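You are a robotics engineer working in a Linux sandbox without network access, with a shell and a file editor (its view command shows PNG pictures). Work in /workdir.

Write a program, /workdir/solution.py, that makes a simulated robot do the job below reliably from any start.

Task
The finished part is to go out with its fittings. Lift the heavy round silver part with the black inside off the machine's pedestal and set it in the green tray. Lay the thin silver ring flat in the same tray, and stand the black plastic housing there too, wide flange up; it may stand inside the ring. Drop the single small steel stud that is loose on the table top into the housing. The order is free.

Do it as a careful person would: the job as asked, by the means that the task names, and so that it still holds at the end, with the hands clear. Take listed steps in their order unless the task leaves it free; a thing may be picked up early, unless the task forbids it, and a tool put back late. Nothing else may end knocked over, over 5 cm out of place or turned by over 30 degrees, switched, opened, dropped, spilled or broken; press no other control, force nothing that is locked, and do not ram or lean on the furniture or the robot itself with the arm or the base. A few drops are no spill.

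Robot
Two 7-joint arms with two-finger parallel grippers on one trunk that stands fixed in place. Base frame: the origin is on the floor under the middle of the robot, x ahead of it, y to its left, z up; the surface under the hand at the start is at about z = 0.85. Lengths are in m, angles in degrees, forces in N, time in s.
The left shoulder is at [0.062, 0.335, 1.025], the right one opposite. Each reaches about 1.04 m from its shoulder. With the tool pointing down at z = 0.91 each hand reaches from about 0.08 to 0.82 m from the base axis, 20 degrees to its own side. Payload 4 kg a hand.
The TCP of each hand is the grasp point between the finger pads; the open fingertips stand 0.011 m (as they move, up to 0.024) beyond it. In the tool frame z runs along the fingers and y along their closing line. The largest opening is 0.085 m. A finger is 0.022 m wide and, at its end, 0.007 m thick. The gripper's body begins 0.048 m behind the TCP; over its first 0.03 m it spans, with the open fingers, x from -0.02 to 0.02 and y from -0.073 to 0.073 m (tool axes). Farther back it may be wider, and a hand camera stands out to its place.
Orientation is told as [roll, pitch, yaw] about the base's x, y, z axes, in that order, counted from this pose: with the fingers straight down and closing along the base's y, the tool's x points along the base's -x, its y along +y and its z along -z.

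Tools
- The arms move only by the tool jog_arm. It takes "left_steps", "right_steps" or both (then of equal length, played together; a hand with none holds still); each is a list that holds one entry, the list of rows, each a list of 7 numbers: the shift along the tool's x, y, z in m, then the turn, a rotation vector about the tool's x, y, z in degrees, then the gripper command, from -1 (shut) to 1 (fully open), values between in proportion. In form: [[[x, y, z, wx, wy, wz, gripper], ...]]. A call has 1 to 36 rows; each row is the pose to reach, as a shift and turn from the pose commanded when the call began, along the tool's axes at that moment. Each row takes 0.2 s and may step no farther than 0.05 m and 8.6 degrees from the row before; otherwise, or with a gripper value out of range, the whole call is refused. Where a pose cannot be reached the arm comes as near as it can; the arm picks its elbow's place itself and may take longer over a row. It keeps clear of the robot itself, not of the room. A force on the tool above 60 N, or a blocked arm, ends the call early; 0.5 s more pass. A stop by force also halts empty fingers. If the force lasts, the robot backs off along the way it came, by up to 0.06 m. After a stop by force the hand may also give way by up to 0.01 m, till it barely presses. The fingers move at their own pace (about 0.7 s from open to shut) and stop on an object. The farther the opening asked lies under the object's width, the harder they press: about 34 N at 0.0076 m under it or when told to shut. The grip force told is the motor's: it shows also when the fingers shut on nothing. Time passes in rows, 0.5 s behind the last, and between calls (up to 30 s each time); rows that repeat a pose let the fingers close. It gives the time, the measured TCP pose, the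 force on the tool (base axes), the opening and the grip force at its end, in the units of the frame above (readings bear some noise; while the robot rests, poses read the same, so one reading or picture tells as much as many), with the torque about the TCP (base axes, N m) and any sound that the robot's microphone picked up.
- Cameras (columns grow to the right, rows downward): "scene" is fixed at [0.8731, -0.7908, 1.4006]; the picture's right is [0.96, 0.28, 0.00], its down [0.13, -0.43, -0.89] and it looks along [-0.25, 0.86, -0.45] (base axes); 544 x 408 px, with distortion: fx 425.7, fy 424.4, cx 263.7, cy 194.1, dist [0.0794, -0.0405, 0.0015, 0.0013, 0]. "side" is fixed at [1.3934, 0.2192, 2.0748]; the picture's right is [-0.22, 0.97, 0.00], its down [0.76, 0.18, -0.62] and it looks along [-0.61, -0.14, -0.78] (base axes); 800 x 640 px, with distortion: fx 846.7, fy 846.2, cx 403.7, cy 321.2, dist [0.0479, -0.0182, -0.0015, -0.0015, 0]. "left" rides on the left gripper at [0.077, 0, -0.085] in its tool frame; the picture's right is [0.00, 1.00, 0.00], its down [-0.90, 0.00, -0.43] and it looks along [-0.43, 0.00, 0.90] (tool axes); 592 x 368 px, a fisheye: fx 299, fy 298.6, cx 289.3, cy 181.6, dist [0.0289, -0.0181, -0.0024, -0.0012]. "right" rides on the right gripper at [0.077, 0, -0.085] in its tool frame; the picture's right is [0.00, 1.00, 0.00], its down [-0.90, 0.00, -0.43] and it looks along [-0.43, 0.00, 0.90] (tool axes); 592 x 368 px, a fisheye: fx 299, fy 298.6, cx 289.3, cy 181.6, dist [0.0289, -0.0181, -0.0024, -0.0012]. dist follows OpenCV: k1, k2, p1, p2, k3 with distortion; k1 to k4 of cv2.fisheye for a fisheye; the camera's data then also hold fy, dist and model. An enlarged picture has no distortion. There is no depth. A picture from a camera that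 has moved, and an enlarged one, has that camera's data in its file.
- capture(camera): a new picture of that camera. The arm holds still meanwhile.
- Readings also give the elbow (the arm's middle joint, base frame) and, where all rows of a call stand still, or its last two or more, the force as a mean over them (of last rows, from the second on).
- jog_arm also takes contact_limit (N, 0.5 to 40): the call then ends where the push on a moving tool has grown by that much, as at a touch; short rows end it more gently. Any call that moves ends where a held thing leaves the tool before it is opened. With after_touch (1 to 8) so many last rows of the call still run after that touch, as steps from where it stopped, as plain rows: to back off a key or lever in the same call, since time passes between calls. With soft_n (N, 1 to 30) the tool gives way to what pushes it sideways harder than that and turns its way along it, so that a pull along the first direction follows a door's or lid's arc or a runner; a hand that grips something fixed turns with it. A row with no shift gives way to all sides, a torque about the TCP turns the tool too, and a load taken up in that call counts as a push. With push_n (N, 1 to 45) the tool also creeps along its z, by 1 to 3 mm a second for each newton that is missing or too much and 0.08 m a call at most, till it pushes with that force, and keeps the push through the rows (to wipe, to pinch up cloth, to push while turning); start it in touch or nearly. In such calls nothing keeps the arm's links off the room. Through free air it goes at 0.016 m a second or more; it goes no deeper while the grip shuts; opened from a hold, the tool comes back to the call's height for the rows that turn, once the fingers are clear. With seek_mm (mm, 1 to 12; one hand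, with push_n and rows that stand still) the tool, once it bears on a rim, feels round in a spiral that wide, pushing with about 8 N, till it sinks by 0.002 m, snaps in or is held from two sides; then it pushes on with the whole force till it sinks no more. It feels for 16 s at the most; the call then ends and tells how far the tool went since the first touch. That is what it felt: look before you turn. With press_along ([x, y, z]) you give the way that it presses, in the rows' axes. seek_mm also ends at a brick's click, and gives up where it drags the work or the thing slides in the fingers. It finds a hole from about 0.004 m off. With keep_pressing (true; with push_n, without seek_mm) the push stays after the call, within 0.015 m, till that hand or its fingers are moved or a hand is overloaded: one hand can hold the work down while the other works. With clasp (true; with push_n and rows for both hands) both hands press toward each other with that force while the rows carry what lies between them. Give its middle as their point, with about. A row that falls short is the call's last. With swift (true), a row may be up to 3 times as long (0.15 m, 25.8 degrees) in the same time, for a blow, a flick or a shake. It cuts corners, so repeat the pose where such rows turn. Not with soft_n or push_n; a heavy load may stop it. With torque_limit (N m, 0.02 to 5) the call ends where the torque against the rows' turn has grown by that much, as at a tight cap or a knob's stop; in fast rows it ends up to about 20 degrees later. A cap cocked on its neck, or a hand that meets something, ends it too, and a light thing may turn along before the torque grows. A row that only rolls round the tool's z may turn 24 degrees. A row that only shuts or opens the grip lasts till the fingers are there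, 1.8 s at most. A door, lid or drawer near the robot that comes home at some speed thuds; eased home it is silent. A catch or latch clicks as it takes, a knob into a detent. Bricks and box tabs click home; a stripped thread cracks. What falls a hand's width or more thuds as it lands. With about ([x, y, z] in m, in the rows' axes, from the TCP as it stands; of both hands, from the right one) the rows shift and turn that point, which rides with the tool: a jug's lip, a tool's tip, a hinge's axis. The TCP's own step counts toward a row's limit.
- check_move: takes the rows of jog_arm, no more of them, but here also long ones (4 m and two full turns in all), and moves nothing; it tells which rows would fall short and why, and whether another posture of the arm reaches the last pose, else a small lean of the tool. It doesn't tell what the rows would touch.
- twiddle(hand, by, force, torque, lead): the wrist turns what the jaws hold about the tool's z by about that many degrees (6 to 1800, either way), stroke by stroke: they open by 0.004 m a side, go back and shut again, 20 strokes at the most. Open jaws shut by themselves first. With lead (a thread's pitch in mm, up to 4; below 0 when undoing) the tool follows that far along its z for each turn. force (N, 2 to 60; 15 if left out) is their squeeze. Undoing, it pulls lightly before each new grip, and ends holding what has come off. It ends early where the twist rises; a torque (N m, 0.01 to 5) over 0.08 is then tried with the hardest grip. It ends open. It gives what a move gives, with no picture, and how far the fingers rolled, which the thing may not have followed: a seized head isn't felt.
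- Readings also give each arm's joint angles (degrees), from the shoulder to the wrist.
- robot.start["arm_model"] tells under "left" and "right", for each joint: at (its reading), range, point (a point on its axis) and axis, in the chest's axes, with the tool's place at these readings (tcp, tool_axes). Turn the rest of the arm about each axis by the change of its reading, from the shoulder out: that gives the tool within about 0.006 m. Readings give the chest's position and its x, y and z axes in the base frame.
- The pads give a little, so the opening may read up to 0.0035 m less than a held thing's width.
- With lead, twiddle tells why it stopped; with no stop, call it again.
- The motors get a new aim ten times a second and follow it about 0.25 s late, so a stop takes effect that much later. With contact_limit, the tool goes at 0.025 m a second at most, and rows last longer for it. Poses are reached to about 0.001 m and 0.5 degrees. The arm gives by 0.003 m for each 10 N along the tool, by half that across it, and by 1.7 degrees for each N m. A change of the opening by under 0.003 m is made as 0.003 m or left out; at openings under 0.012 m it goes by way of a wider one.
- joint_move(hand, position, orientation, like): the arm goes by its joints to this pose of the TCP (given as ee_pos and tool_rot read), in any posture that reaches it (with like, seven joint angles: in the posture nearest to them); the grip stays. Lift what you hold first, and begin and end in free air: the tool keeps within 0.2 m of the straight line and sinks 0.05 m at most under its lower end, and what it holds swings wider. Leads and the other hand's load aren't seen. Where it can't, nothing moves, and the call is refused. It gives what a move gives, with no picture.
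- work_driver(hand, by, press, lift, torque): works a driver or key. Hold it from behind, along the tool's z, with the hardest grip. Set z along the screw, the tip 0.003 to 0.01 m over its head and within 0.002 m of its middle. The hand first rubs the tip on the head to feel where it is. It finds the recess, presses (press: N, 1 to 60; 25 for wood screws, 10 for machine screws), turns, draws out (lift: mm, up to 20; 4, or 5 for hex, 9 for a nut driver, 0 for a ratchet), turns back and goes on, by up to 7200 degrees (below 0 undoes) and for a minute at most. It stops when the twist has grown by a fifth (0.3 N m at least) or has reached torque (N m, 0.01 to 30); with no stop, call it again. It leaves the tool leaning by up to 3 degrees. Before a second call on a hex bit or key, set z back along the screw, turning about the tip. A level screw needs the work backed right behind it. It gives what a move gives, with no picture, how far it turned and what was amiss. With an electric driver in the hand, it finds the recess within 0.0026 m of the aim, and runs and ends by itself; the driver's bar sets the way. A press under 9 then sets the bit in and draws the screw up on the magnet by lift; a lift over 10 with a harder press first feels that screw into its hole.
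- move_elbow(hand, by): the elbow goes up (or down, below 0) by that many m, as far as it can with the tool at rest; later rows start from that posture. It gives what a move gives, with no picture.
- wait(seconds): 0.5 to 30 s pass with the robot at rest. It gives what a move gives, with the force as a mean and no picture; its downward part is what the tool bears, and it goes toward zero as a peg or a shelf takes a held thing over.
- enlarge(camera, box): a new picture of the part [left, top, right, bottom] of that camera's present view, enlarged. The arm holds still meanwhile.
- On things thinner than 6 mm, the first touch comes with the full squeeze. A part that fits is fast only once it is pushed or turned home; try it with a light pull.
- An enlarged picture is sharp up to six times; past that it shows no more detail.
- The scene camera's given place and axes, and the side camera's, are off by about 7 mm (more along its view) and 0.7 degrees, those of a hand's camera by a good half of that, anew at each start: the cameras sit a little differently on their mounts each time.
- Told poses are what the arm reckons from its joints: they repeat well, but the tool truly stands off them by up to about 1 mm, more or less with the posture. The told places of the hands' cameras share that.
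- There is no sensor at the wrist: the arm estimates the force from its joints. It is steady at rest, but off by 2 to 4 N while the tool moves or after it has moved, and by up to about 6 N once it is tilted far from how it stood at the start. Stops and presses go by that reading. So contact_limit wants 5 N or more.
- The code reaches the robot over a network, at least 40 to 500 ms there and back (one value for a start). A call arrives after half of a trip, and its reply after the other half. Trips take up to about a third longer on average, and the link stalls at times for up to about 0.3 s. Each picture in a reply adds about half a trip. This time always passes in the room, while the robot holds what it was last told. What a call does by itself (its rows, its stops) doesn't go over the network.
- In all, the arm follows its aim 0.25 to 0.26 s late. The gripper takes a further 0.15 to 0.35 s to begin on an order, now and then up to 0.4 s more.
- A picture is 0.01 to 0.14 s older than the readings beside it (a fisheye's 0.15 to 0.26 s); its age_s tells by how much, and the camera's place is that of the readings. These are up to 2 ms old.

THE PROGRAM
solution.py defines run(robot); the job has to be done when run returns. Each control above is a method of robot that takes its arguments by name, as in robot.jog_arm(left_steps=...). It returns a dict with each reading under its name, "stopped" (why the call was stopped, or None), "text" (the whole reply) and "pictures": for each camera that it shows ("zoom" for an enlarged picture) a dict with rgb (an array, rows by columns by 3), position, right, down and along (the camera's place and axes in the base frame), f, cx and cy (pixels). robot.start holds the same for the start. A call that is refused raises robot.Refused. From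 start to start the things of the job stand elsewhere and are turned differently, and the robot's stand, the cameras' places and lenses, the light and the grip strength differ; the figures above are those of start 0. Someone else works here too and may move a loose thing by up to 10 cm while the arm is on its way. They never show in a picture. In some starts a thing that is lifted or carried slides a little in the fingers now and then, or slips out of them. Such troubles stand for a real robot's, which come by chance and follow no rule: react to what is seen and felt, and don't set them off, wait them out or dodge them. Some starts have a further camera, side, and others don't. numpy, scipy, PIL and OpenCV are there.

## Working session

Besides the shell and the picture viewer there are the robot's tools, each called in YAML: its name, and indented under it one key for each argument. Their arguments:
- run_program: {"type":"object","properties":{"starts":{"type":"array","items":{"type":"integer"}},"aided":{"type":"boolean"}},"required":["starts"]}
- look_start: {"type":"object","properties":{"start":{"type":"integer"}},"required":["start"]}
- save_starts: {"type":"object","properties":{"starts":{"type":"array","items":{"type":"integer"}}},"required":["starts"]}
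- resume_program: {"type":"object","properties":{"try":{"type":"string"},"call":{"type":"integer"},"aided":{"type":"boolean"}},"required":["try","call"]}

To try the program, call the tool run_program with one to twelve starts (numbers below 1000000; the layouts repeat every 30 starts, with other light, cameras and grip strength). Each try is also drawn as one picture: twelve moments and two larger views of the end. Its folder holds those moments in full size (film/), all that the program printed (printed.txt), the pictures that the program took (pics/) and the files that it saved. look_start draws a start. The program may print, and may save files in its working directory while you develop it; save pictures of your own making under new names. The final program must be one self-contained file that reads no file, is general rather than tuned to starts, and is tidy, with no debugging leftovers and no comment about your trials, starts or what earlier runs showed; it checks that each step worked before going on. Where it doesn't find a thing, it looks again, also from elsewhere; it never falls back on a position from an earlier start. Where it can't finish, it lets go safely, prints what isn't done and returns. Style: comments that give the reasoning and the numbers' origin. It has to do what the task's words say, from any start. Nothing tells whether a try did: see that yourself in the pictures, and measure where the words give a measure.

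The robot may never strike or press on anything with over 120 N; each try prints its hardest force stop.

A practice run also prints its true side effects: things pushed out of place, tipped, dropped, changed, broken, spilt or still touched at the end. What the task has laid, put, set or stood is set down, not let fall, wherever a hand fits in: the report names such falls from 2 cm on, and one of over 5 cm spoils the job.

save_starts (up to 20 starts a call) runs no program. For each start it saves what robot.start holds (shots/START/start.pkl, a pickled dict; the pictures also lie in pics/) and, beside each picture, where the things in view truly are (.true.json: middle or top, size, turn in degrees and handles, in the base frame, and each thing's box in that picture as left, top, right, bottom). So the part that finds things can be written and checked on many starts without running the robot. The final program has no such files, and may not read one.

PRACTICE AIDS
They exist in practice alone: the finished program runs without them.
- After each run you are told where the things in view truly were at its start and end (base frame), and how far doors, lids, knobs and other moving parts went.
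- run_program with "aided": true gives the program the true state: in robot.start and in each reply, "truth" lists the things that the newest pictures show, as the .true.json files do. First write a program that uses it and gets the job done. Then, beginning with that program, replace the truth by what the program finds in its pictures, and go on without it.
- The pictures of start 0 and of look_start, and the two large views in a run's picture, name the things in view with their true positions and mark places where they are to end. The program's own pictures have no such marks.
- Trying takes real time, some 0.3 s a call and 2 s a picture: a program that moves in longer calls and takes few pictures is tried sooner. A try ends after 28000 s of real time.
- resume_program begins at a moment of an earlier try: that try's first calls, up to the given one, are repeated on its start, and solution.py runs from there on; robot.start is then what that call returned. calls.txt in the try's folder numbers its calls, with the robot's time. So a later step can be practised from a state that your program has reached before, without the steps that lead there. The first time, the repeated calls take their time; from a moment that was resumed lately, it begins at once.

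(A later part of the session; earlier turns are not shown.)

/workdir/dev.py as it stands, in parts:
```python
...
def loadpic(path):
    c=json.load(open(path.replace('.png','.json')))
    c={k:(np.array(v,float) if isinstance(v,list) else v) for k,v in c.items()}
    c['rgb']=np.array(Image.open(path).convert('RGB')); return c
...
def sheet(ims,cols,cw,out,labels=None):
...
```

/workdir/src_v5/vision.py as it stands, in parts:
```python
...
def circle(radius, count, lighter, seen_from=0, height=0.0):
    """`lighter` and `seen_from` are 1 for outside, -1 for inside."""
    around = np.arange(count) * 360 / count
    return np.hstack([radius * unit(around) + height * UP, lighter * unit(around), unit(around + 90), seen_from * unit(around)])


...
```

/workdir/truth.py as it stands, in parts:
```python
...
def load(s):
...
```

```bash
cd /workdir && sed -n 1,330p src/job.py
```

```text
# ---------------------------------------------------------------------------------------------------- the job

ATTEMPTS = 5
FAR, NEAR = 0.27, 0.16  # from the TCP to what is looked at
# The tray is 0.344 long inside. The ring (0.168 across) with the housing in it takes one half, the part (0.15) the other.
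RING_RADIUS, PART_RADIUS = 0.084, 0.075
RING_PLACE, HOUSING_PLACE, PART_PLACE = (np.array([along, 0, TRAY_FLOOR]) for along in (0.082, 0.087, -0.089))
BESIDE = np.array([0.29, 0, 0])  # room on the table beyond each end of the tray
CARRY = 0.046            # a thing's foot is carried this far over the table: 22 mm over the tray's rim, and no long fall
ASKEW = 15               # the tilt up to which the housing falls back on its foot with room to spare
MACHINE = 0.73           # the x at which the machine begins, with its cable chain
CHAIN_TOP, PEDESTAL = 0.944, 0.962
HUB, HUB_WIDTH = 0.04 * UP, 0.062
HUB_WIDTHS = 0.059, 0.066         # less, and the fingers have only the hub's rounded edge
REACH = 0.726            # from the shoulder to the wrist, with the elbow still bent by 18 degrees
HOMEWARD = 203           # the azimuth from the pedestal along which the load on the right shoulder falls fastest


def on_machine(point):
    return point[0] > MACHINE and point[2] > CHAIN_TOP - 0.02


def best_sighting(view, shape, foot, radius):
    """The thing's pose in one picture, standing or else fallen over, or None."""
    pose, share = best_fit([view], shape, search(view, shape, shape.standing(foot), radius, 3), TILTED)
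    if share < 0.7:
        tipped = [guess for tip in shape.tips for guess in search(view, shape, shape.tipped(foot, *tip), radius, 2)]
        pose, share = best_fit([view], shape, [pose, *tipped], TILTED)
    note("sighting", shape.name, pose, share)
    return pose if share > 0.5 else None


def tray_in(view, middle):
    """The tray's pose in one picture, with its x toward the robot's left, or None."""
    tray = fit([view], TRAY, TRAY.whole, *search(view, TRAY, TRAY.standing(at(middle, TABLE)), 0.22), TURNED, (0.012, 0.006, 0.003))
    return upright(tray.origin, tray.yaw % 180) if support([view], TRAY, tray) > 0.3 else None


def unmoved(view, shape, pose):
    seen = fit([view], shape, shape.whole, pose, SHIFTED)
    note("unmoved", shape.name, seen, round(support([view], shape, seen), 2), round(apart(seen.origin, pose.origin), 4))
    return apart(seen.origin, pose.origin) < 0.005 and support([view], shape, seen) > 0.4


def hoses_inside(views, ring):
    """Whether both views show yellow hose within the ring."""
    inside = plan_grid(ring(RING.middle), 0.068, 0.001)
    yellow = np.min([view.sample("yellow", inside) for view in views], 0) > 0.25
    return np.any(yellow & (np.linalg.norm(inside - ring(RING.middle), axis=-1) < 0.068))


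def lifted(pose):
    return upright(at(pose.origin, TABLE + CARRY), pose.yaw)


class Job:
    def __init__(self, robot):
        self.right, self.left = Arm(robot, "right"), Arm(robot, "left")
        self.tray = None
        self.poses = {}       # where each thing was last
        self.pedestal = None

    def other(self, arm):
        return self.left if arm is self.right else self.right

    # ------------------------------------------------------------------------------------------------ the tray

    def calibrate(self, arm):
        """Find the tray and how the hand's camera sits, from four views at different turns and heights."""
        self.other(arm).stand_by()
        for spot in ([0.36, 0], [0.36, 0.12 * arm.outward], [0.44, -0.08 * arm.outward]):
            views = [arm.look_at(at(spot, TABLE + TRAY_RIM), 180, FAR)]
            tray = tray_in(views[0], spot)
            if tray is None:
                continue
            views.append(arm.look_at(tray([-0.11 * arm.outward, -0.04, TRAY_RIM]), 180, 0.13))
            views.append(arm.look_at(tray([0.13 * arm.outward, 0, TRAY_RIM]), arm.rolls[0], 0.09))
            views.append(arm.look_at(tray([0, 0.03, TRAY_RIM]), arm.rolls[1], FAR))
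            tray = fit(views, TRAY, TRAY.whole, tray, TURNED, (0.016, 0.008, 0.004, 0.002, 0.002), calibrate=True)
            note("calibrated", TRAY.name, tray, views[0].mount, support(views, TRAY, tray))
            if support(views, TRAY, tray) > 0.75:
                arm.mount, self.tray = views[0].mount, tray
                return
        raise Trouble("the green tray was not found")

    def watch_tray(self, arm):
        """Follow the tray if green shows well outside it. The view is from afar, so small differences are left alone."""
        view = arm.look()
        grid = plan_grid(self.tray(TRAY.middle), 0.3, 0.002)
        stray = np.sum((view.sample("green", grid) > 0.25) & (self.wall_distance(grid) > 0.03))
        if stray > 100:
            self.tray = tray_in(view, self.tray.origin) or self.tray
            note("watch", TRAY.name, self.tray, stray)

    def wall_distance(self, points):
        """Level distance from the middle of the tray's 8 mm wall; below zero inside."""
        beyond = np.abs(self.tray.local(points)[..., :2]) - (TRAY_ROOM + 0.004)
        return np.linalg.norm(np.maximum(beyond, 0), axis=-1) + np.minimum(beyond.max(-1), 0)

    def floor_under(self, point):
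        return PEDESTAL if on_machine(point) else TABLE + TRAY_FLOOR * (self.wall_distance(point) < 0)

    def squeeze(self, hand, opening):
        """By how much the fingertips come nearer than 4 mm to the tray's wall."""
        corners = [[x, side * (opening / 2 + y), fingertip(opening)] for x in (-0.011, 0.011) for y in (0, 0.008) for side in (-1, 1)]
        return max(0.008 - np.abs(self.wall_distance(hand(corners))).min(), 0)

    def in_tray(self, pose, radius):
        """Whether a round thing rests level on the tray's floor."""
        return pose.tilt < 0.1 and self.wall_distance(pose.origin) < -radius

    def in_own_half(self, pose, radius):
        """The same for the ring or the housing, which also have to leave the part 3 mm of room."""
        return self.in_tray(pose, radius - 0.002) and self.tray.local(pose.origin)[0] > 0.0725

    # ------------------------------------------------------------------------------------------------ finding

    def measure(self, views, shape, guess):
        """A thing's pose from enlarged views, or None. It may lie on something, as on the tray's rim. What is level
        within the fit's scatter counts as level."""
        middle = guess(shape.middle)
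        foot = at(middle, self.floor_under(guess.origin))
        near = [shape.standing(foot + height * UP) for height in (0, TRAY_RIM / 2, TRAY_RIM)]
        near += [swung(guess.raised(height), middle, (-8, -4, 0, 4, 8)) for height in (-0.008, 0, 0.008)]
        starts = [guess] + [search(views[0], shape, guesses, 0.03)[0] for guesses in near]
        pose, share = best_fit(views, shape, [best_fit(views, shape, starts, TILTED)[0]], TILTED)
        note("measured", shape.name, pose, share)
        if share < 0.62:
            return None
        floor = self.floor_under(pose.origin)
        if pose.tilt < 4.5 and abs(pose.origin[2] - floor) < 0.007:
            pose = fit(views, shape, shape.whole, upright(at(pose(shape.middle), floor), pose.yaw), SHIFTED)
        self.poses[shape] = pose
        if shape is RING and hoses_inside(views, pose):
            raise Trouble("the ring lies round hoses that go into the table, and cannot be taken without undoing them")
        return pose

    def find(self, arm, shape, spots):
        """Look where the thing was last, then at the other spots, each from two sides; measure it from close by."""
        last = [np.minimum(self.poses[shape].origin, [0.66, 1, 1])] if shape in self.poses else []
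        for spot in last + spots:
            for roll in arm.rolls[::-1]:
                guess = best_sighting(arm.look_at(at(spot, TABLE + shape.middle[2]), roll, FAR), shape, at(spot, TABLE), 0.22)
                if guess:
                    middle = guess(shape.middle)
                    front = middle + 0.07 * at((guess @ shape.face).axes[:, 2], 0)  # a slanting face is seen from its side
                    pose = self.measure([arm.zoom(arm.look_at(front, r, NEAR), middle, 0.11) for r in arm.rolls], shape, guess)
                    if pose:
                        return pose
        raise Trouble(f"the {shape.name} was not found")

    # ------------------------------------------------------------------------------------------------ handling

    def grasp(self, arm, hand, widths, short=0.005):
        """Feel the way to the pose `hand`, or to a touch at most `short` before it, and shut. False, with the fingers
        open and back where they were, if they do not stop at a width within `widths`."""
        start, opening = arm.aim, arm.opening
        if arm.feel(hand, touch=7) < short:
            arm.jaws(0)
            if widths[0] < arm.width < widths[1]:
                return True
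            arm.jaws(opening)
        arm.move(start, step=0.01)
        return False

    def pick(self, arm, hand, away, opening, widths, still_there, short=0.005):
        """Go to `away` from the pose `hand`, see that nobody has moved the thing meanwhile, and grasp it."""
        arm.opening = opening
        return arm.travel(hand.moved_to(hand.origin + away)) and still_there(arm.look()) and self.grasp(arm, hand, widths, short)

    def in_hand(self, arm, shape, grip):
        """The grip as it is now. Things slide in the fingers, mostly by swinging down about them."""
        expected = arm.hand @ grip.inverse()
        views = [arm.zoom(arm.look(), expected(shape.middle), 0.1)]
        near = [swung(expected.raised(-slid), arm.hand.origin, angles)
                for slid in (0, 0.007, 0.014) for angles in (range(-12, 13, 4), range(-48, 49, 6))]
        starts = [expected] + [search(views[0], shape, guesses, 0.015)[0] for guesses in near]
        pose = max((fit(views, shape, shape.whole, start, FREE) for start in starts), key=lambda p: support(views, shape, p))
        note("in hand", shape.name, pose, support(views, shape, pose), pose(shape.middle) - expected(shape.middle))
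        return pose.inverse() @ arm.hand if support(views, shape, pose) > 0.62 else grip

    def bring(self, arm, shape, grip, path, place, yaw):
        """Carry a thing through the poses `path` to over `place` (tray axes), and there aim it anew; where the way
        ends early, just level it. Gives the grip. The ring's bead shines too unevenly to be measured from so near."""

        def over_place():
            return upright(at(self.tray(place), TABLE + CARRY), yaw)

        arrived = all(arm.carry(pose @ grip, wary=shape is HOUSING) for pose in [*path, over_place()])
        if arm.holds():
            self.watch_tray(self.other(arm))
            grip = grip if shape is RING else self.in_hand(arm, shape, grip)
            if shape is not HOUSING or arm.held(grip).tilt < ASKEW:
                arm.carry((over_place() if arrived else lifted(arm.held(grip))) @ grip)
        return grip

    def set_down(self, arm, shape, grip, opening, away, touch=8):
        """Set down what is still held, straight below the hand, and draw the fingers off by `away`."""
        if arm.holds():
            foot = arm.held(grip).origin
            arm.feel(arm.aim.raised(self.floor_under(foot) - foot[2]), touch)
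            arm.jaws(opening)
        self.poses[shape] = arm.hand @ grip.inverse()
        arm.move(arm.aim.moved_to(arm.aim.origin + away), step=0.01)

    # ------------------------------------------------------------------------------------------------ ring

    def ring_grip(self, side):
        """Across the wall, right down to its foot and leaning out like the domed wall: so the ring hangs level."""
        axes = tool(side - 90, 11, toward=side)
        return Pose(0.079 * unit(side) + 0.003 * UP - fingertip(0.025) * axes[:, 2], axes)

    def lay_ring(self):
        arm = self.right
        self.left.stand_by()
        for _ in range(ATTEMPTS):
            ring = self.find(arm, RING, [[0.58, -0.18], [0.42, -0.33], self.tray.origin])
            self.watch_tray(self.left)
            if self.in_own_half(ring, RING_RADIUS):
                return

            # The side toward the robot keeps the hand off the machine; tabs and the tray's wall are in the way.
            def cost(way):
                on_tab = np.abs(wrap(way - ring.yaw - RING_TABS)).min() < 20
                return abs(way - 195) + 1000 * on_tab + 2e4 * self.squeeze(ring @ self.ring_grip(way - ring.yaw), 0.025)

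            side = min(range(100, 276, 3), key=cost) - ring.yaw
            grip = self.ring_grip(side)
            if self.pick(arm, ring @ grip, 0.036 * UP, 0.025, (0.004, 0.013), lambda view: unmoved(view, RING, ring)):
                # It comes in along the tray, clear of the hoses. There the outer finger has room only toward the middle.
                place, yaw = self.tray(RING_PLACE), min(self.tray.yaw + 160, 270) - side
                path = [lifted(ring), upright([place[0], min(ring.origin[1], place[1]), TABLE + CARRY], (ring.yaw + yaw) / 2)]
                grip = self.bring(arm, RING, grip, path, RING_PLACE, yaw)
                self.set_down(arm, RING, grip, 0.025, 0.036 * UP)
        raise Trouble("the ring does not lie in the tray")

    def ring_in_place(self):
        """Check the ring by the arc that shows beside the housing, seen from the part's half of the tray."""
        arm, laid = self.right, upright(self.poses[RING].origin, self.tray.yaw)
        views = [arm.zoom(arm.look_at(self.tray(PART_PLACE), 0, NEAR), laid([-0.05, 0, 0.016]), 0.09)]
        ring = fit(views, RING_ARC, RING_ARC.whole, *search(views[0], RING_ARC, [laid], 0.012), SHIFTED)
        note("arc", RING.name, ring, support(views, RING_ARC, ring))
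        return support(views, RING_ARC, ring) > 0.5 and self.in_own_half(ring, RING_RADIUS - 0.003)

    # ------------------------------------------------------------------------------------------------ housing

    def find_housing(self):
        self.right.stand_by()
        housing = self.find(self.left, HOUSING, [[0.40, 0.32], self.tray.origin, [0.35, 0.48]])
        self.watch_tray(self.right)
        return housing

    def housing_grip(self, housing):
        """One finger goes in the bore and one outside the rim, where the flange runs level across them and the tube
        is hidden under it: so the bore's edge is pressed midway against the rim's wall, and the housing hangs level.
        Fallen over, it is taken at the top of its flange, beside the lug, by a hand that leans 22 degrees."""
        if housing.tilt < 25:
            return Pose([0, 0.056, 0.081], tool(180 + housing.yaw % 180 - housing.yaw))
        face = housing @ HOUSING.face
        off_lug = wrap(azimuth_of(face.axes[2]) - LUG_SIDE)
        side = LUG_SIDE + np.copysign(max(abs(off_lug), 24), off_lug)
        axes = min((tool(side + turn, max(face.tilt - 22, 10), toward=side + 180) for turn in (-90, 90)),
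                   key=lambda axes: abs(self.left.lean_and_roll(face.axes @ axes)[1] - 310))
        return HOUSING.face @ Pose(0.056 * unit(side) - 0.015 * UP - 0.008 * axes[:, 2], axes)

    def move_housing(self, housing, place):
        arm, grip = self.left, self.housing_grip(housing)
        hand = housing @ grip
        if not self.pick(arm, hand, -0.058 * hand.axes[:, 2], 0.06, (0.02, 0.036), lambda view: unmoved(view, HOUSING, housing)):
            return
        if housing.tilt < 25:
            turns = np.arange(180, 360, 5) - arm.lean_and_roll(hand.axes)[1]
            turn = min(turns[self.lug_offset(housing.yaw + turns) < 115], key=abs)
            grip = self.bring(arm, HOUSING, grip, [lifted(housing)], place, housing.yaw + turn)
        # If it hangs askew, only a leaning hand can stand it up. That is done high enough for it to swing clear, and
        # with the camera on the far side, where the wrist's joints have the most room.
        for _ in range(3):
            if arm.held(grip).tilt > ASKEW and arm.holds():
                high, yaw = at(arm.aim.origin, 1.02), -arm.lean_and_roll(grip.axes)[1]
                path = [hand @ grip.inverse() for hand in (arm.aim.moved_to(high), Pose(high, tool(arm.rolls[1])))]
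                grip = self.bring(arm, HOUSING, grip, path + [lifted(upright(self.tray(place), yaw)).raised(0.035)], place, yaw)
        self.set_down(arm, HOUSING, grip, 0.054, -0.058 * arm.aim.axes[:, 2])

    def lug_offset(self, yaw):
        """How far the housing's lug is turned from the tray's left end. Toward the middle it is in the part's way."""
        return np.abs(wrap(yaw + LUG_SIDE - self.tray.yaw))

    def stand_housing(self):
        for _ in range(ATTEMPTS):
            housing = self.find_housing()
            if self.in_own_half(housing, 0.05) and self.lug_offset(housing.yaw) < 140:
                return
            self.move_housing(housing, HOUSING_PLACE)
        raise Trouble("the housing does not stand in the tray")

    # ------------------------------------------------------------------------------------------------ stud

    def open_table(self, points):
        """Where a loose stud can be: not on the machine, its hoses and sensors, the tray's rim, or the other things."""
        x, y = points[..., 0], points[..., 1]
        free = (x < MACHINE) & ((x < 0.56) | (y < -0.09)) & (np.abs(self.wall_distance(points)) > 0.008)
        for shape, pose in self.poses.items():
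            free &= np.linalg.norm((points - pose.origin)[..., :2], axis=-1) > shape.radius + 0.02
        return free

    def find_stud(self, places):
        """The stud's head: a light spot that two close views agree on, and that stands off the surface."""
        arm = self.right
        for spot in places:
            for roll in arm.rolls:
                grid = plan_grid(at(spot, TABLE + 0.012), 0.25, 0.001)
                score = stud_spots(arm.look_at(at(spot, TABLE), roll, FAR), grid) * self.open_table(grid)
                for peak in peaks(score, 2):
                    note("spot", STUD_NAME, upright(grid[peak]), score[peak])
                    head = self.measure_stud(grid[peak]) if score[peak] > 0.15 else None
                    if head is not None:
                        return head
        raise Trouble("the stud was not found")

    def measure_stud(self, guess):
        arm, floor = self.right, self.floor_under(guess)
        views = [arm.zoom(arm.look_at(guess, roll, 0.13), guess, 0.05) for roll in arm.rolls]
        found = []
        for height in np.arange(-0.004, 0.03, 0.002):
            grid = plan_grid(at(guess, floor + height), 0.04, 0.001)
            score = np.sqrt(np.prod([np.maximum(stud_spots(view, grid), 0) for view in views], 0))
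            found += [(score[peak], grid[peak]) for peak in peaks(score, 1)]
        score, head = max(found, key=lambda f: f[0])
        note("stud", STUD_NAME, upright(head), score)
        return head if score > 0.15 and 0.003 < head[2] - floor < 0.025 else None
```

```bash
cd /workdir && sed -n 330,545p src/job.py
```

```text
        return head if score > 0.15 and 0.003 < head[2] - floor < 0.025 else None

    def stud_inside(self):
        """Look straight down the housing's tube for something small and light on its floor."""
        arm, floor = self.right, self.poses[HOUSING](TUBE + 0.012 * UP)
        grid = plan_grid(floor, 0.05, 0.001)
        score = spots(arm.zoom(arm.look_down(floor, 0.25), floor, 0.06), grid, 5)
        score = np.sort(score[np.linalg.norm(grid - floor, axis=-1) < 0.036])[-10]
        note("inside", STUD_NAME, None, score)
        return score > 0.4

    def drop_stud(self):
        arm = self.right
        if HOUSING not in self.poses or self.poses[HOUSING].tilt > 20:
            raise Trouble("the stud has no standing housing to go into")
        self.left.stand_by()
        places = [[0.42, -0.28], [0.42, -0.48], [0.52, -0.12], self.tray(PART_PLACE)]
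        for _ in range(ATTEMPTS):
            head = self.find_stud(places)
            hands = [Pose(at(head, self.floor_under(head) + 0.0265), tool(roll)) for roll in (90, 0, 45, 135)]
            hand = min(hands, key=lambda hand: self.squeeze(hand, 0.05))

            def still_there(view):
                return stud_spots(view, plan_grid(head, 0.025, 0.001))[21:30, 21:30].max() > 0.1

            if not self.pick(arm, hand, 0.036 * UP, 0.05, (0.004, 0.024), still_there):
                continue
            # It is carried low as far as it can be, so that it would not bounce away if it slipped.
            housing = self.poses[HOUSING]
            beside, bore = housing.origin - 0.15 * self.tray.axes[:, 0], housing([0, 0, 0.06] + TUBE / 2)
            low = CLEAR_HEIGHT if PART in self.poses else TABLE + 0.06
            way = [hand.moved_to(at(point, height)) for point, height in
                   ((head, low), (beside, low), (beside, CLEAR_HEIGHT), (bore, CLEAR_HEIGHT))]
            if arm.carry(*way) and unmoved(arm.look(), HOUSING, housing):
                if arm.feel(hand.moved_to(at(bore, housing.origin[2] + 0.067)), touch=7) < 0.015:
                    arm.jaws(0.028)
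                arm.move(way[-1], step=0.01)
            if arm.holds():  # the housing is not where it was: put the stud back and see to the housing first
                arm.carry(arm.aim.moved_to(way[2].origin), way[1], way[0])
                self.stand_housing()
                self.left.stand_by()
                continue
            places = [arm.hand.origin] + places
            if self.stud_inside():
                return
        raise Trouble("the stud is not in the housing")

    # ------------------------------------------------------------------------------------------------ part
    # The pedestal stands so far out that only leaning fingers reach it, and the shoulder cannot quite lift the part there.
    # The shoulder is loaded least with the elbow swung inward, down to 1.18 m.

    def find_on_machine(self):
        """The part's pose on the machine, or None."""
        arm = self.right

        def look(point, back):
            arm.move(Pose(at(point - np.array([back, 0, 0]), 1.09), tool(0, 47)))
            return arm.look()

        arm.opening = FULL_OPENING
        if arm.aim.origin[0] < MACHINE:
            arm.travel(Pose([0.66, -0.11, 1.10], tool(0, 40)))
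            arm.straighten(swing=45)
        for spot in np.array([[0.94, -0.11, PEDESTAL], [0.86, -0.12, PEDESTAL], [0.98, -0.15, PEDESTAL]]):
            view = look(spot, 0.14)
            guess = best_sighting(view, PART, spot, 0.14)
            if guess and on_machine(guess.origin):
                middle = guess(PART.middle)
                views = [arm.zoom(view, middle, 0.1)]
                views.append(arm.zoom(look(middle, 0.07), middle, 0.1))
                part = self.measure(views, PART, guess)
                if part and on_machine(part.origin):
                    arm.swing_elbow(1.18)
                    self.pedestal = part.origin if self.pedestal is None else self.pedestal
                    return part
        self.leave_machine(arm.aim.axes)
        return None

    def leave_machine(self, axes):
        """Straight back over the cable chain, till the hand has the orientation `axes`; then the fingers turn left, so
        that the wrist stays bent as the elbow comes up. False if the part is lost on the way."""
        arm = self.right
        _, y, z = arm.aim.origin
        left = spin((35 - azimuth_of(axes[:, 2])) * UP) @ axes
        held = arm.carry(Pose([0.75, y, z], axes), Pose([0.62, y, z], left))
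        if held and arm.elbow[2] < 1.35:
            arm.swing_elbow(1.38)
        return held

    def unseat_part(self, part):
        """The part's rim reaches 6 mm down round the pedestal. Its wall gives hold enough to ease it over that edge
        and to the pedestal's front, turned so that the gaps between the spokes suit the fingers."""
        arm = self.right
        hand = part @ turned(-part.yaw) @ Pose(0.0645 * unit(-102) - 0.004 * unit(-12) + 0.038 * UP, tool(-12, 52))
        arm.jaws(0.03)
        arm.move(hand.raised(0.049), step=0.02)
        if self.grasp(arm, hand, (0.012, 0.028), short=0.025):
            goal = Pose(self.pedestal + 0.056 * unit(HOMEWARD) + 0.005 * UP, spin(-wrap(part.yaw + 28, 60) * UP) @ part.axes)
            arm.move(goal @ part.inverse() @ arm.aim, step=0.003, turn=2)
            arm.jaws(0.03)
            arm.move(arm.aim.raised(0.038), step=0.01)

    def hub_grip(self, part):
        """The steepest grip on the hub that the arm can reach, or None. The fingers go between the spokes till their
        knuckles, 29 mm behind the TCP and 12 mm under it, lie on the rim: each 7 degrees of lean cost 4 mm of hold.
        The pads' lowest corner is set where the hub is widest."""
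        for lean in range(32, 47, 2):
            cos, sin, _ = unit(lean)
            tcp = [0.011 * cos - fingertip(HUB_WIDTH) * sin - 0.002, 0, 0.0585 - 0.029 * cos + 0.012 * sin]
            grip = turned(wrap(part.yaw + 30, 60) - part.yaw) @ Pose(tcp, tool(0, lean))
            if np.linalg.norm(wrist_of(part @ grip) - self.right.shoulder) < REACH:
                return grip
        return None

    def lift_off_machine(self):
        """Keep pulling upward. While the hand does not follow, draw it in and lean it further, which brings the wrist
        nearer to the shoulder."""
        arm = self.right
        top, stuck = arm.hand.origin[2] + 0.048, False
        for _ in range(20):
            shifted = at(arm.aim.origin + stuck * 0.005 * unit(HOMEWARD), arm.hand.origin[2] + 0.012)
            arm.move(Pose(shifted, spin([0, -2.6 * (stuck and arm.aim.tilt > 112), 0]) @ arm.aim.axes), step=0.006)
            stuck = arm.hand.origin[2] < arm.aim.origin[2] - 0.005
            if arm.width < 0.05 or arm.hand.origin[2] > top:
                break
        return arm.width > 0.05 and not stuck

    def take_from_machine(self, part, grip):
        """Take the part by its hub with leaning fingers, and bring it."""
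        arm, hand = self.right, part @ grip
        arm.jaws(0.072)
        if arm.move(hand.moved_to(hand([0, 0, -0.06])), step=0.02) and self.grasp(arm, hand, HUB_WIDTHS, short=0.008):
            grip = part.inverse() @ arm.hand
            if self.lift_off_machine() and self.leave_machine((turned(part.yaw) @ grip).axes):
                # In the tray the fingers point so that the wrist, 0.2 m behind them, is 0.42 m ahead with room to bend.
                heading = np.degrees(np.arccos(np.clip((self.tray(PART_PLACE)[0] - 0.42) / 0.2, -0.6, 0.6)))
                low = lifted(arm.held(grip))
                grip = self.bring(arm, PART, grip, [low], PART_PLACE, heading - azimuth_of(grip.axes[:, 2]))
            self.set_down(arm, PART, grip, 0.072, 0.06 * UP, touch=22)

    def take_from_table(self, part, place):
        """Take the part by its hub with the fingers along its axis, each in a gap between two spokes, and bring it."""
        arm = self.right
        roll = min(part.yaw + 90 + np.arange(-300, 300, 60), key=lambda roll: abs(roll - 20))
        grip = Pose(0.033 * UP, tool(roll - part.yaw))
        if self.pick(arm, part @ grip, 0.05 * part.axes[:, 2], 0.074, HUB_WIDTHS, lambda view: unmoved(view, PART, part), short=0.008):
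            grip = part.inverse() @ arm.hand
            clear = part @ upright(0.025 * UP)  # if it leans on the chain, it comes away from it before it is levelled
            level = upright(at(clear(HUB) - [0.04 * (part.tilt > 20), 0, 0], max(clear.origin[2], TABLE + CARRY)), part.yaw)
            grip = self.bring(arm, PART, grip, [clear, level, lifted(level)], place, part.yaw)
            self.set_down(arm, PART, grip, 0.074, 0.055 * UP, touch=22)

    def make_room(self):
        """If the ring has been pushed into the part's half, lift the housing out and lay both anew."""
        self.left.stand_by()
        if RING in self.poses and self.in_tray(self.poses[RING], 0.05) and not self.ring_in_place():
            self.move_housing(self.find_housing(), BESIDE)
            self.lay_ring()
            self.stand_housing()
            self.left.stand_by()

    def set_part(self):
        arm = self.right
        self.left.stand_by()
        for _ in range(2 * ATTEMPTS):
            part = None
            if PART not in self.poses or self.poses[PART].origin[0] > MACHINE - 0.02:
                part = self.find_on_machine()
            if part is None:
                part = self.find(arm, PART, [[0.64, -0.17], self.tray.origin])
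            self.watch_tray(self.left)
            if self.in_tray(part, PART_RADIUS - 0.002):
                return
            if apart(part.origin, self.tray(PART_PLACE)) < 0.02:  # it rests on something in its place
                self.take_from_table(part, -BESIDE)
                self.make_room()
            elif not on_machine(part.origin):
                self.take_from_table(part, PART_PLACE)
            elif apart(part.origin, self.pedestal) < 0.03 or self.hub_grip(part) is None:
                self.unseat_part(part)
            else:
                self.take_from_machine(part, self.hub_grip(part))
        raise Trouble("the round part is not in the tray")

    def look_over(self):
        """Setting the part down may have upset the housing, and with it the stud."""
        if not self.in_tray(self.find_housing(), 0.04):
            self.stand_housing()
        self.left.stand_by()
        if not self.stud_inside():
            self.drop_stud()


def run(robot):
    job = Job(robot)

    def attempt(what, step, *arguments):
        try:
            step(*arguments)
            return True
        except (Trouble, robot.Refused) as trouble:
            print(f"Not done, {what}: {trouble}.")
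            return False

    if all(attempt("the whole job", job.calibrate, arm) for arm in (job.left, job.right)):
        attempt("laying the ring", job.lay_ring)
        attempt("standing the housing", job.stand_housing)
        attempt("dropping the stud", job.drop_stud)
        attempt("making room for the part", job.make_room)
        attempt("setting the part", job.set_part)
        attempt("the last check", job.look_over)
    for arm in (job.right, job.left):
        attempt(f"clearing the {arm.side} hand", arm.stand_by)
```

```bash
cd /workdir && cat mk.sh pr.sh pq.sh debug.py; echo ------; cat x12.py; echo -----; cat g8.py; echo ----; cat x10.py; ls; ls runs 2>/dev/null | tail -5
```

```text
#!/bin/bash
cat src/core.py src/vision.py src/arm.py src/job.py "$@" > solution.py; python3 -m py_compile solution.py
#!/bin/bash
# pr.sh NNN_startS
cut -c1-260 runs/$1/log.txt | sed 's/stopped in row/ST/; s/ (\(left\|right\) hand)//; s/the force on the tool changed by as much as was asked[^[]*/touch /; s/; the commanded[^[]*/ /; s/   */ /g' | grep -v " jm "
#!/bin/bash
# pq.sh NNN_startS : notes only, with stops
./pr.sh $1 | grep -v "^ *[0-9.]* #.*\] \[[-0-9, ]*\]$" | sed 's/| true None//; s/ g[0-9.]* F\[[^]]*\]//' | cut -c1-170


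# ---- development hooks
STUD_NAME="stud"
def _p(*a):
    with open('log.txt','a') as f: print(*a,file=f)
np.set_printoptions(precision=4,suppress=True,linewidth=220)
TRUTH={}; NOW=[0.0]
NAMES={'green tray':'outfeed tray','ring':'bezel ring','housing':'plastic housing','round part':'round part','stud':'spare stud'}
def _t(t): return f"[{t['centre'][0]:.3f},{t['centre'][1]:.3f},{t['centre'][2]:.3f}] t{t.get('tilt')} y{t.get('yaw')}"
def note(tag,name,pose,*more):
    t=TRUTH.get(NAMES[name])
    _p(f"{NOW[0]:6.1f} {tag} {name}:",pose and f"{pose.origin} t{pose.tilt:.1f} y{pose.yaw:.1f}",*[np.round(m,4) for m in more],'| true',t and _t(t))
class Spy:
    def __init__(s,robot): s.robot=robot; s.start=robot.start; s.Refused=robot.Refused; s.n=0; s.j={}; s.take(robot.start)
    def take(s,r):
        NOW[0]=r.get('time_s',NOW[0])
        for t in r.get('truth',[]) or []:
            if 'centre' in t and t['name'] in NAMES.values() and 'size' in t: TRUTH[t['name']]=t
    def __getattr__(s,name):
        def call(**kw):
            try: r=getattr(s.robot,name)(**kw)
            except s.robot.Refused as e: _p('REFUSED',name,e); raise
            s.n+=1; s.take(r)
            if name=='joint_move': _p(f"{NOW[0]:6.1f} #{s.n} jm",kw['hand'][0],np.round(kw['position'],2),np.round(s.j.get(kw['hand'],0)),'->',np.round(r[kw['hand']+'_joint angles']),r['stopped'] or '',np.round((np.array(r[kw['hand']+'_ee_pos'])-kw['position'])*1000,1))
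            for h in ('left','right'):
                if h+'_joint angles' in r: s.j[h]=r[h+'_joint angles']
            if name in ('jog_arm','move_elbow'):
                side=kw.get('hand') or ('left' if 'left_steps' in kw else 'right')
                shut=name=='jog_arm' and kw[side+'_steps'][0][0][6]<-0.9
                oor='out of reach' in r['text']
                if shut or r['stopped'] or oor or name=='move_elbow' or 'sound' in r['text'].lower():
                    extra=[l for l in r['text'].split('\n') if 'sound' in l.lower() or 'out of reach' in l]
                    _p(f"{NOW[0]:6.1f}   #{s.n} {side[0]} {np.array(r[side+'_ee_pos'])} {r[side+'_tool_rot']} w{r[side+'_grip_width']} g{r[side+'_grip_force']} F{r[side+'_force']}",(r['stopped'] or '')[:90],[e.replace('hand out of reach, approached as far as the arm can','OOR')[:150] for e in extra] or '', np.round(r[side+'_joint angles']).astype(int).tolist())
            return r
        return call
_run=run
def run(robot): _run(Spy(robot))
------

def _run(robot):
    job=Job(robot); arm=job.right
    job.calibrate(job.right); job.left.stand_by()
    def tell():
        v=arm.look(); t=TRUTH['bezel ring']; _p('TELL',f"{t['tilt']:.0f}/{arm.width*1000:.1f}"); return t['tilt']<9 and arm.width>0.003
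    ring=job.find(arm,RING,[[0.58,-0.18]])
    for rep in range(2):
      for lean,low,tab in ((11,0.003,0),(11,0,0),(7,0,0),(0,0,1),(4,0,1),(-4,0,1),(0,0.002,1)):
        t=TRUTH['bezel ring']; ring=upright(at(t['centre'],TABLE),t['yaw'])
        ring=job.measure([arm.zoom(arm.look_at(ring(RING.middle), r, NEAR), ring(RING.middle), 0.11) for r in arm.rolls],RING,ring) or ring
        off=lambda way:np.abs(wrap(way-ring.yaw-RING_TABS)).min()
        side=min(range(120,270,1),key=lambda way:abs(way-195)+1000*(off(way)>1 if tab else off(way)<20))-ring.yaw
        axes=tool(side-90,lean,toward=side)
        s=np.sin(np.radians(lean))
        grip=Pose((0.079+0.001*tab+0.008*(s-0.19))*unit(side)+low*UP-fingertip(0.025)*axes[:,2],axes)
        if not job.pick(arm,ring@grip,0.036*UP,0.025,(0.002,0.016),lambda v:True,short=0.005): _p('TELL nopick',lean,low,tab); continue
        _p('TELL ---',lean,low,tab,'z err',round(arm.hand.origin[2]-(ring@grip).origin[2],4),'w',arm.width,':')
        up=upright([0.56,-0.28,0.88],ring.yaw)@grip; ok=arm.carry(arm.aim.raised(0.03),up) and tell()
        for d in (0.03,0.048,0.07,0.1,0.14):
            if not ok: break
            row=[*arm.aim.local(arm.aim.origin+d*UP).tolist(),0,0,0,-1]
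            arm.read(robot.jog_arm(right_steps=[[row,row]],swift=True)); arm.aim=arm.aim.raised(d)
            ok=arm.carry(up) and tell()
        job.set_down(arm,RING,grip,0.025,0.036*UP); arm.look()
    arm.stand_by()
-----
from h4 import *
import time
def hand_of(pic):
    cam=np.array([pic[a] for a in ('right','down','along')]).T
    axes=cam@CAMERA_AXES.T
    return Pose(pic['position']-axes@CAMERA_AT,axes)
def cases(run):
    calls=[l.split() for l in open(f'runs/{run}/calls.txt')]
    pics=sorted([f for f in glob.glob(f'runs/{run}/pics/*.png') if not os.path.basename(f).startswith('000_')],key=lambda f:int(os.path.basename(f).split('_')[0]))
    L=open(f'runs/{run}/log.txt').read()
    mount=np.array(re.findall(r'calibrated.*?\] t\S+ y\S+ \[([^\]]*)\]',L)[-1].split(),float)
    out=[]
    for f in pics:
        if not f.endswith('right.png'): continue
        pic=json.load(open(f.replace('.png','.json'))); h=hand_of({k:np.array(v) for k,v in pic.items()})
        if abs(h.origin[2]-0.905)<0.004 or (run[:3]!='045' and abs(h.origin[2]-0.922)<0.004): out.append((f,mount,h))
    return out
def go(c):
    f,mount,h=c
    v=View(loadpic(f),mount,0.009); t=time.time()
    lean=np.degrees(np.arcsin(h.axes[2,1]))
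    out=-h.axes[:,1]*np.sign(h.axes[:2,1]@unit(azimuth_of(h.axes[:,0])+90)[:2])*-1
    tip=h([0,0,fingertip(0.025)]); e=upright(at(tip-0.079*unit(azimuth_of(h.axes[:,0])+90),tip[2]-0.001))
    p=search(v,RING,swung(e,tip,range(-21,22,3)),0.004)[0]
    low=min(p(circle(0.082,36,1)[:,:3])[:,2])-e.origin[2]
    return f"{p.tilt:.0f}({low*1000:.0f})",time.time()-t
for run in ('045_start101','045_start95','044_start21'):
    R=Pool(2).map(go,cases(run)); print(run,' '.join(r[0] for r in R),max(r[1] for r in R))
    T=re.findall(r'TELL (\d+)/',open(f'runs/{run}/log.txt').read()) or re.findall(r'belief \S+ true (\d+)',open(f'runs/{run}/log.txt').read()); print('   true',' '.join(T))
----

def _run(robot):
    job=Job(robot); arm=job.left
    job.calibrate(job.left); job.calibrate(job.right)
    rng=np.random.default_rng(int(robot.start['left_ee_pos'][0]*1e4))
    job.lay_ring()
    for k in range(4):
        h=job.find_housing()
        grip=job.housing_grip(h); hand=h@grip
        if k==0:   # a swung grip that the program takes for the plain one
            g2=HOUSING.face@Pose([0,0.056,-0.015]-0.008*tool(0,36,toward=-90)[:,2],tool(0 if grip.axes[0,0]>0 else 180,36,toward=-90))
            if job.pick(arm,h@g2,-0.058*(h@g2).axes[:,2],0.06,(0.02,0.036),lambda v:True):
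                arm.carry(arm.aim.raised(0.08),hand.raised(0.08))
                _p('=== swung'); old=job.pick; job.pick=lambda *a:True
                job.move_housing(h,HOUSING_PLACE); job.pick=old
        elif job.pick(arm,hand,0.058*UP,0.06,(0.02,0.036),lambda v:True):
            arm.carry(arm.aim.raised(0.07))
            spot=job.tray(HOUSING_PLACE if k==2 else np.array([0.25,0,0]))
            arm.carry(Pose(at(spot,1.0),tool(rng.uniform(250,360))))
            arm.carry(Pose(at(spot,0.975),tool(arm.lean_and_roll(arm.aim.axes)[1],42,toward=azimuth_of(arm.hand.origin-arm.held(grip).origin)+rng.uniform(-40,40))))
            arm.feel(arm.aim.raised(-0.04),7); arm.jaws(0.06); job.poses[HOUSING]=arm.held(grip); arm.move(arm.aim.moved_to(arm.aim([0,0,-0.07])),step=0.01)
            _p('=== toppled',k)
        try: job.stand_housing()
        except Trouble as t: _p('TROUBLE',t); break
    arm.stand_by()
__pycache__
bench.py
cam.py
cap.py
debug.py
dev.py
ds.py
e1.py
e10.py
e11.py
e12.py
e13.py
e2.py
e3.py
e4.py
e5.py
e6.py
e7.py
e8.py
e9.py
g1.py
g2.py
g3.py
g4.py
g5.py
g6.py
g7.py
g8.py
h1.py
h2.py
h3.py
h4.py
h5.py
h6.py
kin.py
lib0.py
m.png
mk.sh
mont.py
off.py
pics
pq.sh
pr.sh
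runs
s1.py
s2.py
s3.py
s4.py
shots
solution.py
src
src_v1
src_v2
src_v3
src_v4
src_v5
start0
t1.py
t10.py
t11.py
t12.py
t13.py
t14.py
t15.py
t16.py
t17.py
t18.py
t19.py
t2.py
t20.py
t21.py
t3.py
t4.py
t5.py
t6.py
t7.py
t8.py
t9.py
truth.py
v
x1.py
x10.py
x11.py
x12.py
x2.py
x3.py
x4.py
x5.py
x6.py
x7.py
x8.py
x9.py
043_start21
043_start23
044_start21
045_start101
045_start95
```

View /workdir/start0/pics/000_side.png

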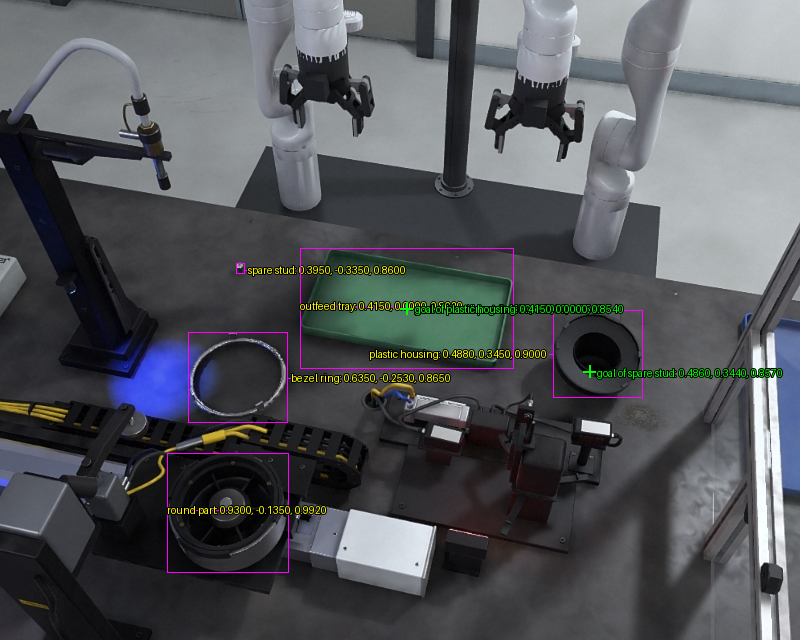

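```bash
cd /workdir && cat h4.py ds.py | head -70; ls shots | tr '\n' ' '; python3 - <<'E'
import json,glob,numpy as np
for s in range(30):
    fs=glob.glob(f'shots/{s}/**/*.true.json',recursive=True)
    T={}
    for f in fs:
        d=json.load(open(f)); d=d if isinstance(d,list) else d.get('things',d)
        for t in d: T[t['name']]=t
    if 'bezel ring' in T:
        r=T['bezel ring']; print(s,np.round(r['centre'],3),r.get('yaw'),'ways',np.round((r.get('yaw',0)+np.array([28,141,-128.5]))%360), 'stud',np.round(T['spare stud']['centre'],3) if 'spare stud' in T else None)
E
```

```text
import sys
for f in ('core','vision','arm','job'): exec(open(f'src/{f}.py').read())
from ds import *
from multiprocessing import Pool
np.set_printoptions(suppress=True,linewidth=200,precision=4)
def note(*a): LAST[:]=a
LAST=[]
def tp(t):
    p=upright(at(t['centre'],t['centre'][2]-.05),t['yaw']); return p@upright([0.0091,0.0007,0],42.3)@upright([-0.0028,0,0])
class J(Job):
    def __init__(s,z): s.z=z; s.poses={}
    def floor_under(s,p): return s.z
def one(d):
    V=views(d,View); T=tp(d['true']); z=.85 if d['true']['centre'][1]>.21 else .854
    g=None
    if d['kind']=='sighting':
        p=best_sighting(V[0],HOUSING,upright(at(T.origin+[.05,-.04,0],.85)),0.22); raw,share=LAST[2:4]
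    elif d['kind']=='measured':
        g=d['sight']; g=best_sighting(views(g,View)[0],HOUSING,upright(at(T.origin+[.05,-.04,0],.85)),0.22)
        if g is None: return f"{d['run']} {d['t']} no sighting"
        p=J(z).measure(V,HOUSING,g); raw,share=LAST[2:4]
    else: return None
    e=(raw(HOUSING.middle)-T(HOUSING.middle))*1000
    return f"{d['run'][-2:]} {d['t']:6.1f} {d['kind']:9} true t{d['true']['tilt']:4.0f} | t{raw.tilt:5.1f} dy{wrap(raw.yaw-T.yaw):7.1f} top {np.round(e,1)} foot z {1000*(raw.origin[2]-z):5.1f} share {share:.2f} | old t{d['got'][1]}"
if __name__=='__main__':
    D=[d for r in RUNS33 for d in dataset(r) if d['name']=='housing']
    for a,b in zip(D,D[1:]):
        if b['kind']=='measured': b['sight']=a
    for l in Pool(2).map(one,[d for d in D if d['kind'] in sys.argv[1:]]):
        if l: print(l)
import re,glob,os
from dev import *
def dataset(run):
    calls=[l.split() for l in open(f'runs/{run}/calls.txt')]
    pics=sorted([f for f in glob.glob(f'runs/{run}/pics/*.png') if not os.path.basename(f).startswith('000_')],key=lambda f:int(os.path.basename(f).split('_')[0]))
    pc=[(float(c[1]),c[3]) for c in calls if len(c)>3 and c[3] in('capture','enlarge')]
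    assert len(pc)==len(pics),(len(pc),len(pics))
    out=[];mounts=[];width={'l':.085,'r':.085};hand={}
    for l in open(f'runs/{run}/log.txt'):
        m=re.match(r'\s*([\d.]+)\s+#\d+ ([lr]) \[([^\]]*)\] \[([^\]]*)\] w([\d.]+)',l)
        if m: width[m[2]]=float(m[5]); hand[m[2]]=(np.array(m[3].split(),float),np.array(m[4].split(','),float)); continue
        m=re.match(r'\s*([\d.]+) (calibrated|sighting|measured|unmoved|in hand|inside|spot|stud) ([a-z ]+): (.*)\| true \[([^\]]*)\] t(\S+) y(\S+)',l)
        if not m: continue
        t=float(m[1])
        if m[2]=='calibrated': mounts.append(np.array(re.findall(r'\[([^\]]*)\]',m[4])[1].split(),float)); continue
        side='left' if m[3]=='housing' else 'right'
        upto=lambda kind:(lambda L:[f for tt,f in L[:1+next((i for i,(tt,f) in enumerate(L) if tt>t-0.15),len(L))]])([(tt,f) for (tt,k),f in zip(pc,pics) if k==kind])
        z,c=upto('enlarge'),upto('capture')
        if m[2] in('sighting','unmoved','spot'): fs=c[-1:]; side='left' if 'left' in fs[0] else 'right'
        elif m[2] in('in hand','inside'): fs=z[-1:]
        else: fs=z[-2:]
        g=re.match(r'\[([^\]]*)\] t(\S+) y(\S+)',m[4])
        out.append(dict(run=run,t=t,kind=m[2],name=m[3],files=fs,mount=mounts[0 if side=='left' else -1],opening=width[side[0]] if m[2]=='in hand' else .085,hand=hand.get(side[0]),
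            got=g and (np.array(g[1].split(),float),float(g[2]),float(g[3])),true=dict(centre=np.array(m[5].split(','),float),tilt=float(m[6]),yaw=float(m[7]))))
    return out
def views(d,View): return [View(loadpic(f),d['mount'],d['opening']) for f in d['files']]
RUNS33=[os.path.basename(r) for r in sorted(glob.glob('runs/033_*'))]
0 1 10 11 12 13 14 15 16 17 18 19 2 20 21 22 23 24 25 26 27 28 29 3 4 5 6 7 8 9 0 [ 0.635 -0.253  0.865] 176.0 ways [204. 317.  48.] stud [ 0.395 -0.335  0.86 ]
1 [ 0.642 -0.12   0.865] -90.0 ways [298.  51. 142.] stud [ 0.317 -0.261  0.86 ]
2 [ 0.645 -0.162  0.865] -83.0 ways [305.  58. 148.] stud [ 0.294 -0.398  0.86 ]
3 [ 0.642 -0.152  0.865] 92.0 ways [120. 233. 324.] stud [ 0.312 -0.412  0.86 ]
4 [ 0.647 -0.072  0.865] -7.0 ways [ 21. 134. 224.] stud [ 0.3   -0.283  0.86 ]
5 [ 0.628 -0.25   0.865] 175.0 ways [203. 316.  46.] stud [ 0.276 -0.227  0.86 ]
6 [ 0.638 -0.07   0.865] -90.0 ways [298.  51. 142.] stud [ 0.433 -0.328  0.86 ]
7 [ 0.548 -0.103  0.865] 6.0 ways [ 34. 147. 238.] stud [ 0.397 -0.49   0.86 ]
8 [ 0.636 -0.12   0.865] -90.0 ways [298.  51. 142.] stud [ 0.316 -0.383  0.86 ]
9 [ 0.646 -0.256  0.865] 93.0 ways [121. 234. 324.] stud [ 0.309 -0.321  0.86 ]
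10 [ 0.627 -0.115  0.865] -6.0 ways [ 22. 135. 226.] stud [ 0.543 -0.351  0.86 ]
11 [ 0.599 -0.228  0.865] -88.0 ways [300.  53. 144.] stud [ 0.421 -0.49   0.86 ]
12 [ 0.633 -0.071  0.865] -84.0 ways [304.  57. 148.] stud [ 0.306 -0.285  0.86 ]
13 [ 0.64  -0.248  0.865] 176.0 ways [204. 317.  48.] stud [ 0.417 -0.207  0.86 ]
14 [ 0.557 -0.223  0.865] 91.0 ways [119. 232. 322.] stud [ 0.274 -0.347  0.86 ]
15 [ 0.641 -0.11   0.865] 95.0 ways [123. 236. 326.] stud [ 0.26  -0.361  0.86 ]
16 [ 0.605 -0.215  0.865] 7.0 ways [ 35. 148. 238.] stud [ 0.273 -0.352  0.86 ]
17 [ 0.577 -0.275  0.865] -94.0 ways [294.  47. 138.] stud [ 0.447 -0.246  0.86 ]
18 [ 0.65  -0.021  0.865] -90.0 ways [298.  51. 142.] stud [ 0.544 -0.188  0.86 ]
19 [ 0.672 -0.077  0.865] 6.0 ways [ 34. 147. 238.] stud [ 0.507 -0.242  0.86 ]
20 [ 0.626 -0.117  0.865] 86.0 ways [114. 227. 318.] stud [ 0.361 -0.272  0.86 ]
21 [ 0.644 -0.193  0.865] 6.0 ways [ 34. 147. 238.] stud [ 0.454 -0.326  0.86 ]
22 [ 0.663 -0.213  0.865] 173.0 ways [201. 314.  44.] stud [ 0.413 -0.395  0.86 ]
23 [ 0.636 -0.12   0.865] -90.0 ways [298.  51. 142.] stud [ 0.454 -0.231  0.86 ]
24 [ 0.655 -0.12   0.865] -90.0 ways [298.  51. 142.] stud [ 0.413 -0.331  0.86 ]
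25 [ 0.659 -0.026  0.865] 94.0 ways [122. 235. 326.] stud [ 0.465 -0.209  0.86 ]
26 [ 0.632 -0.12   0.865] -90.0 ways [298.  51. 142.] stud [ 0.364 -0.447  0.86 ]
27 [ 0.665 -0.07   0.865] -90.0 ways [298.  51. 142.] stud [ 0.366 -0.299  0.86 ]
28 [ 0.561 -0.328  0.865] -88.0 ways [300.  53. 144.] stud [ 0.316 -0.294  0.86 ]
29 [ 0.658 -0.182  0.865] 92.0 ways [120. 233. 324.] stud [ 0.491 -0.279  0.86 ]
```

```bash
cd /workdir && cat dev.py | head -50; ls shots/6 shots/6/* shots/27/* | head -40; python3 - <<'E'
import json,glob
fs=glob.glob('shots/6/**/*.true.json',recursive=True)
for t in json.load(open(fs[0])): print(t)
E
```

```text
import json,glob,re,pickle
import numpy as np, cv2
from PIL import Image
def loadpic(path):
    c=json.load(open(path.replace('.png','.json')))
    c={k:(np.array(v,float) if isinstance(v,list) else v) for k,v in c.items()}
    c['rgb']=np.array(Image.open(path).convert('RGB')); return c
def draw(view,pts,out=None,scale=2,img=None,col=(255,0,0)):
    if img is None: img=cv2.resize(np.clip(view.rgb,0,255).astype(np.uint8),None,fx=scale,fy=scale,interpolation=cv2.INTER_CUBIC)
    for u in view.project(np.reshape(pts,(-1,3))):
        if np.all(np.abs(u)<5000): cv2.circle(img,(int(round(((u[0]+.5)*scale-.5)*16)),int(round(((u[1]+.5)*scale-.5)*16))),16,col,-1,cv2.LINE_AA,4)
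    if out: Image.fromarray(img).save(out)
    return img
def survey(s):
    f=glob.glob(f'/workdir/runs/*_start{s}/survey.pkl')[-1]; return pickle.load(open(f,'rb'))
def sheet(ims,cols,cw,out,labels=None):
    ims=[np.clip(i,0,255).astype(np.uint8) for i in ims]
    ims=[cv2.resize(i,(cw,int(i.shape[0]*cw/i.shape[1])),interpolation=cv2.INTER_AREA) for i in ims]
    if labels:
        for i,l in zip(ims,labels): cv2.putText(i,str(l),(3,13),0,0.45,(255,255,0))
    rows=[ims[k:k+cols] for k in range(0,len(ims),cols)]
    W=np.zeros((sum(max(i.shape[0] for i in r) for r in rows),cols*cw,3),np.uint8); y=0
    for r in rows:
        for k,i in enumerate(r): W[y:y+i.shape[0],k*cw:(k+1)*cw]=i
        y+=max(i.shape[0] for i in r)
    Image.fromarray(W).save(out)
shots/27/start.pkl
shots/6/start.pkl

shots/27/pics:
000_left.json
000_left.png
000_left.true.json
000_right.json
000_right.png
000_right.true.json
000_scene.json
000_scene.png
000_scene.true.json
000_side.json
000_side.png
000_side.true.json

shots/6:
pics
start.pkl

shots/6/pics:
000_left.json
000_left.png
000_left.true.json
000_right.json
000_right.png
000_right.true.json
000_scene.json
000_scene.png
000_scene.true.json
000_side.json
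000_side.png
000_side.true.json
time_s
things
```

```bash
cd /workdir && cat > g9.py <<'E'
from dev import *
ims=[]
def proj(c,p):
    R=np.array([c['right'],c['down'],c['along']]); q=(np.array(p,float)-c['position'])@R.T
    return np.array([c['cx'],c['cy']])+c['f']*q[...,:2]/q[...,2:]
for s in (27,1):
  for cam in ('scene','side'):
    try: c=loadpic(f'shots/{s}/pics/000_{cam}.png')
    except Exception as e: continue
    m=proj(c,[0.64,0.02,0.89]); r=70 if cam=='scene' else 110
    x0,y0=int(m[0]-r),int(m[1]-r); k=560/(2*r)
    im=cv2.resize(np.uint8(255*(c['rgb'][y0:y0+2*r,x0:x0+2*r]/255.)**0.6),(560,560),interpolation=cv2.INTER_CUBIC)
    for p,col in (([0.65,0.04,0.85],(255,0,0)),([0.65,0.04,0.90],(0,255,0)),([0.65,0.04,0.95],(0,255,255))):
        u=(proj(c,p)-[x0,y0])*k; cv2.circle(im,(int(u[0]),int(u[1])),4,col,-1)
    ims.append(im)
sheet(ims,2,560,'m.png')
E
python3 g9.py
```

```text
(no output)
```

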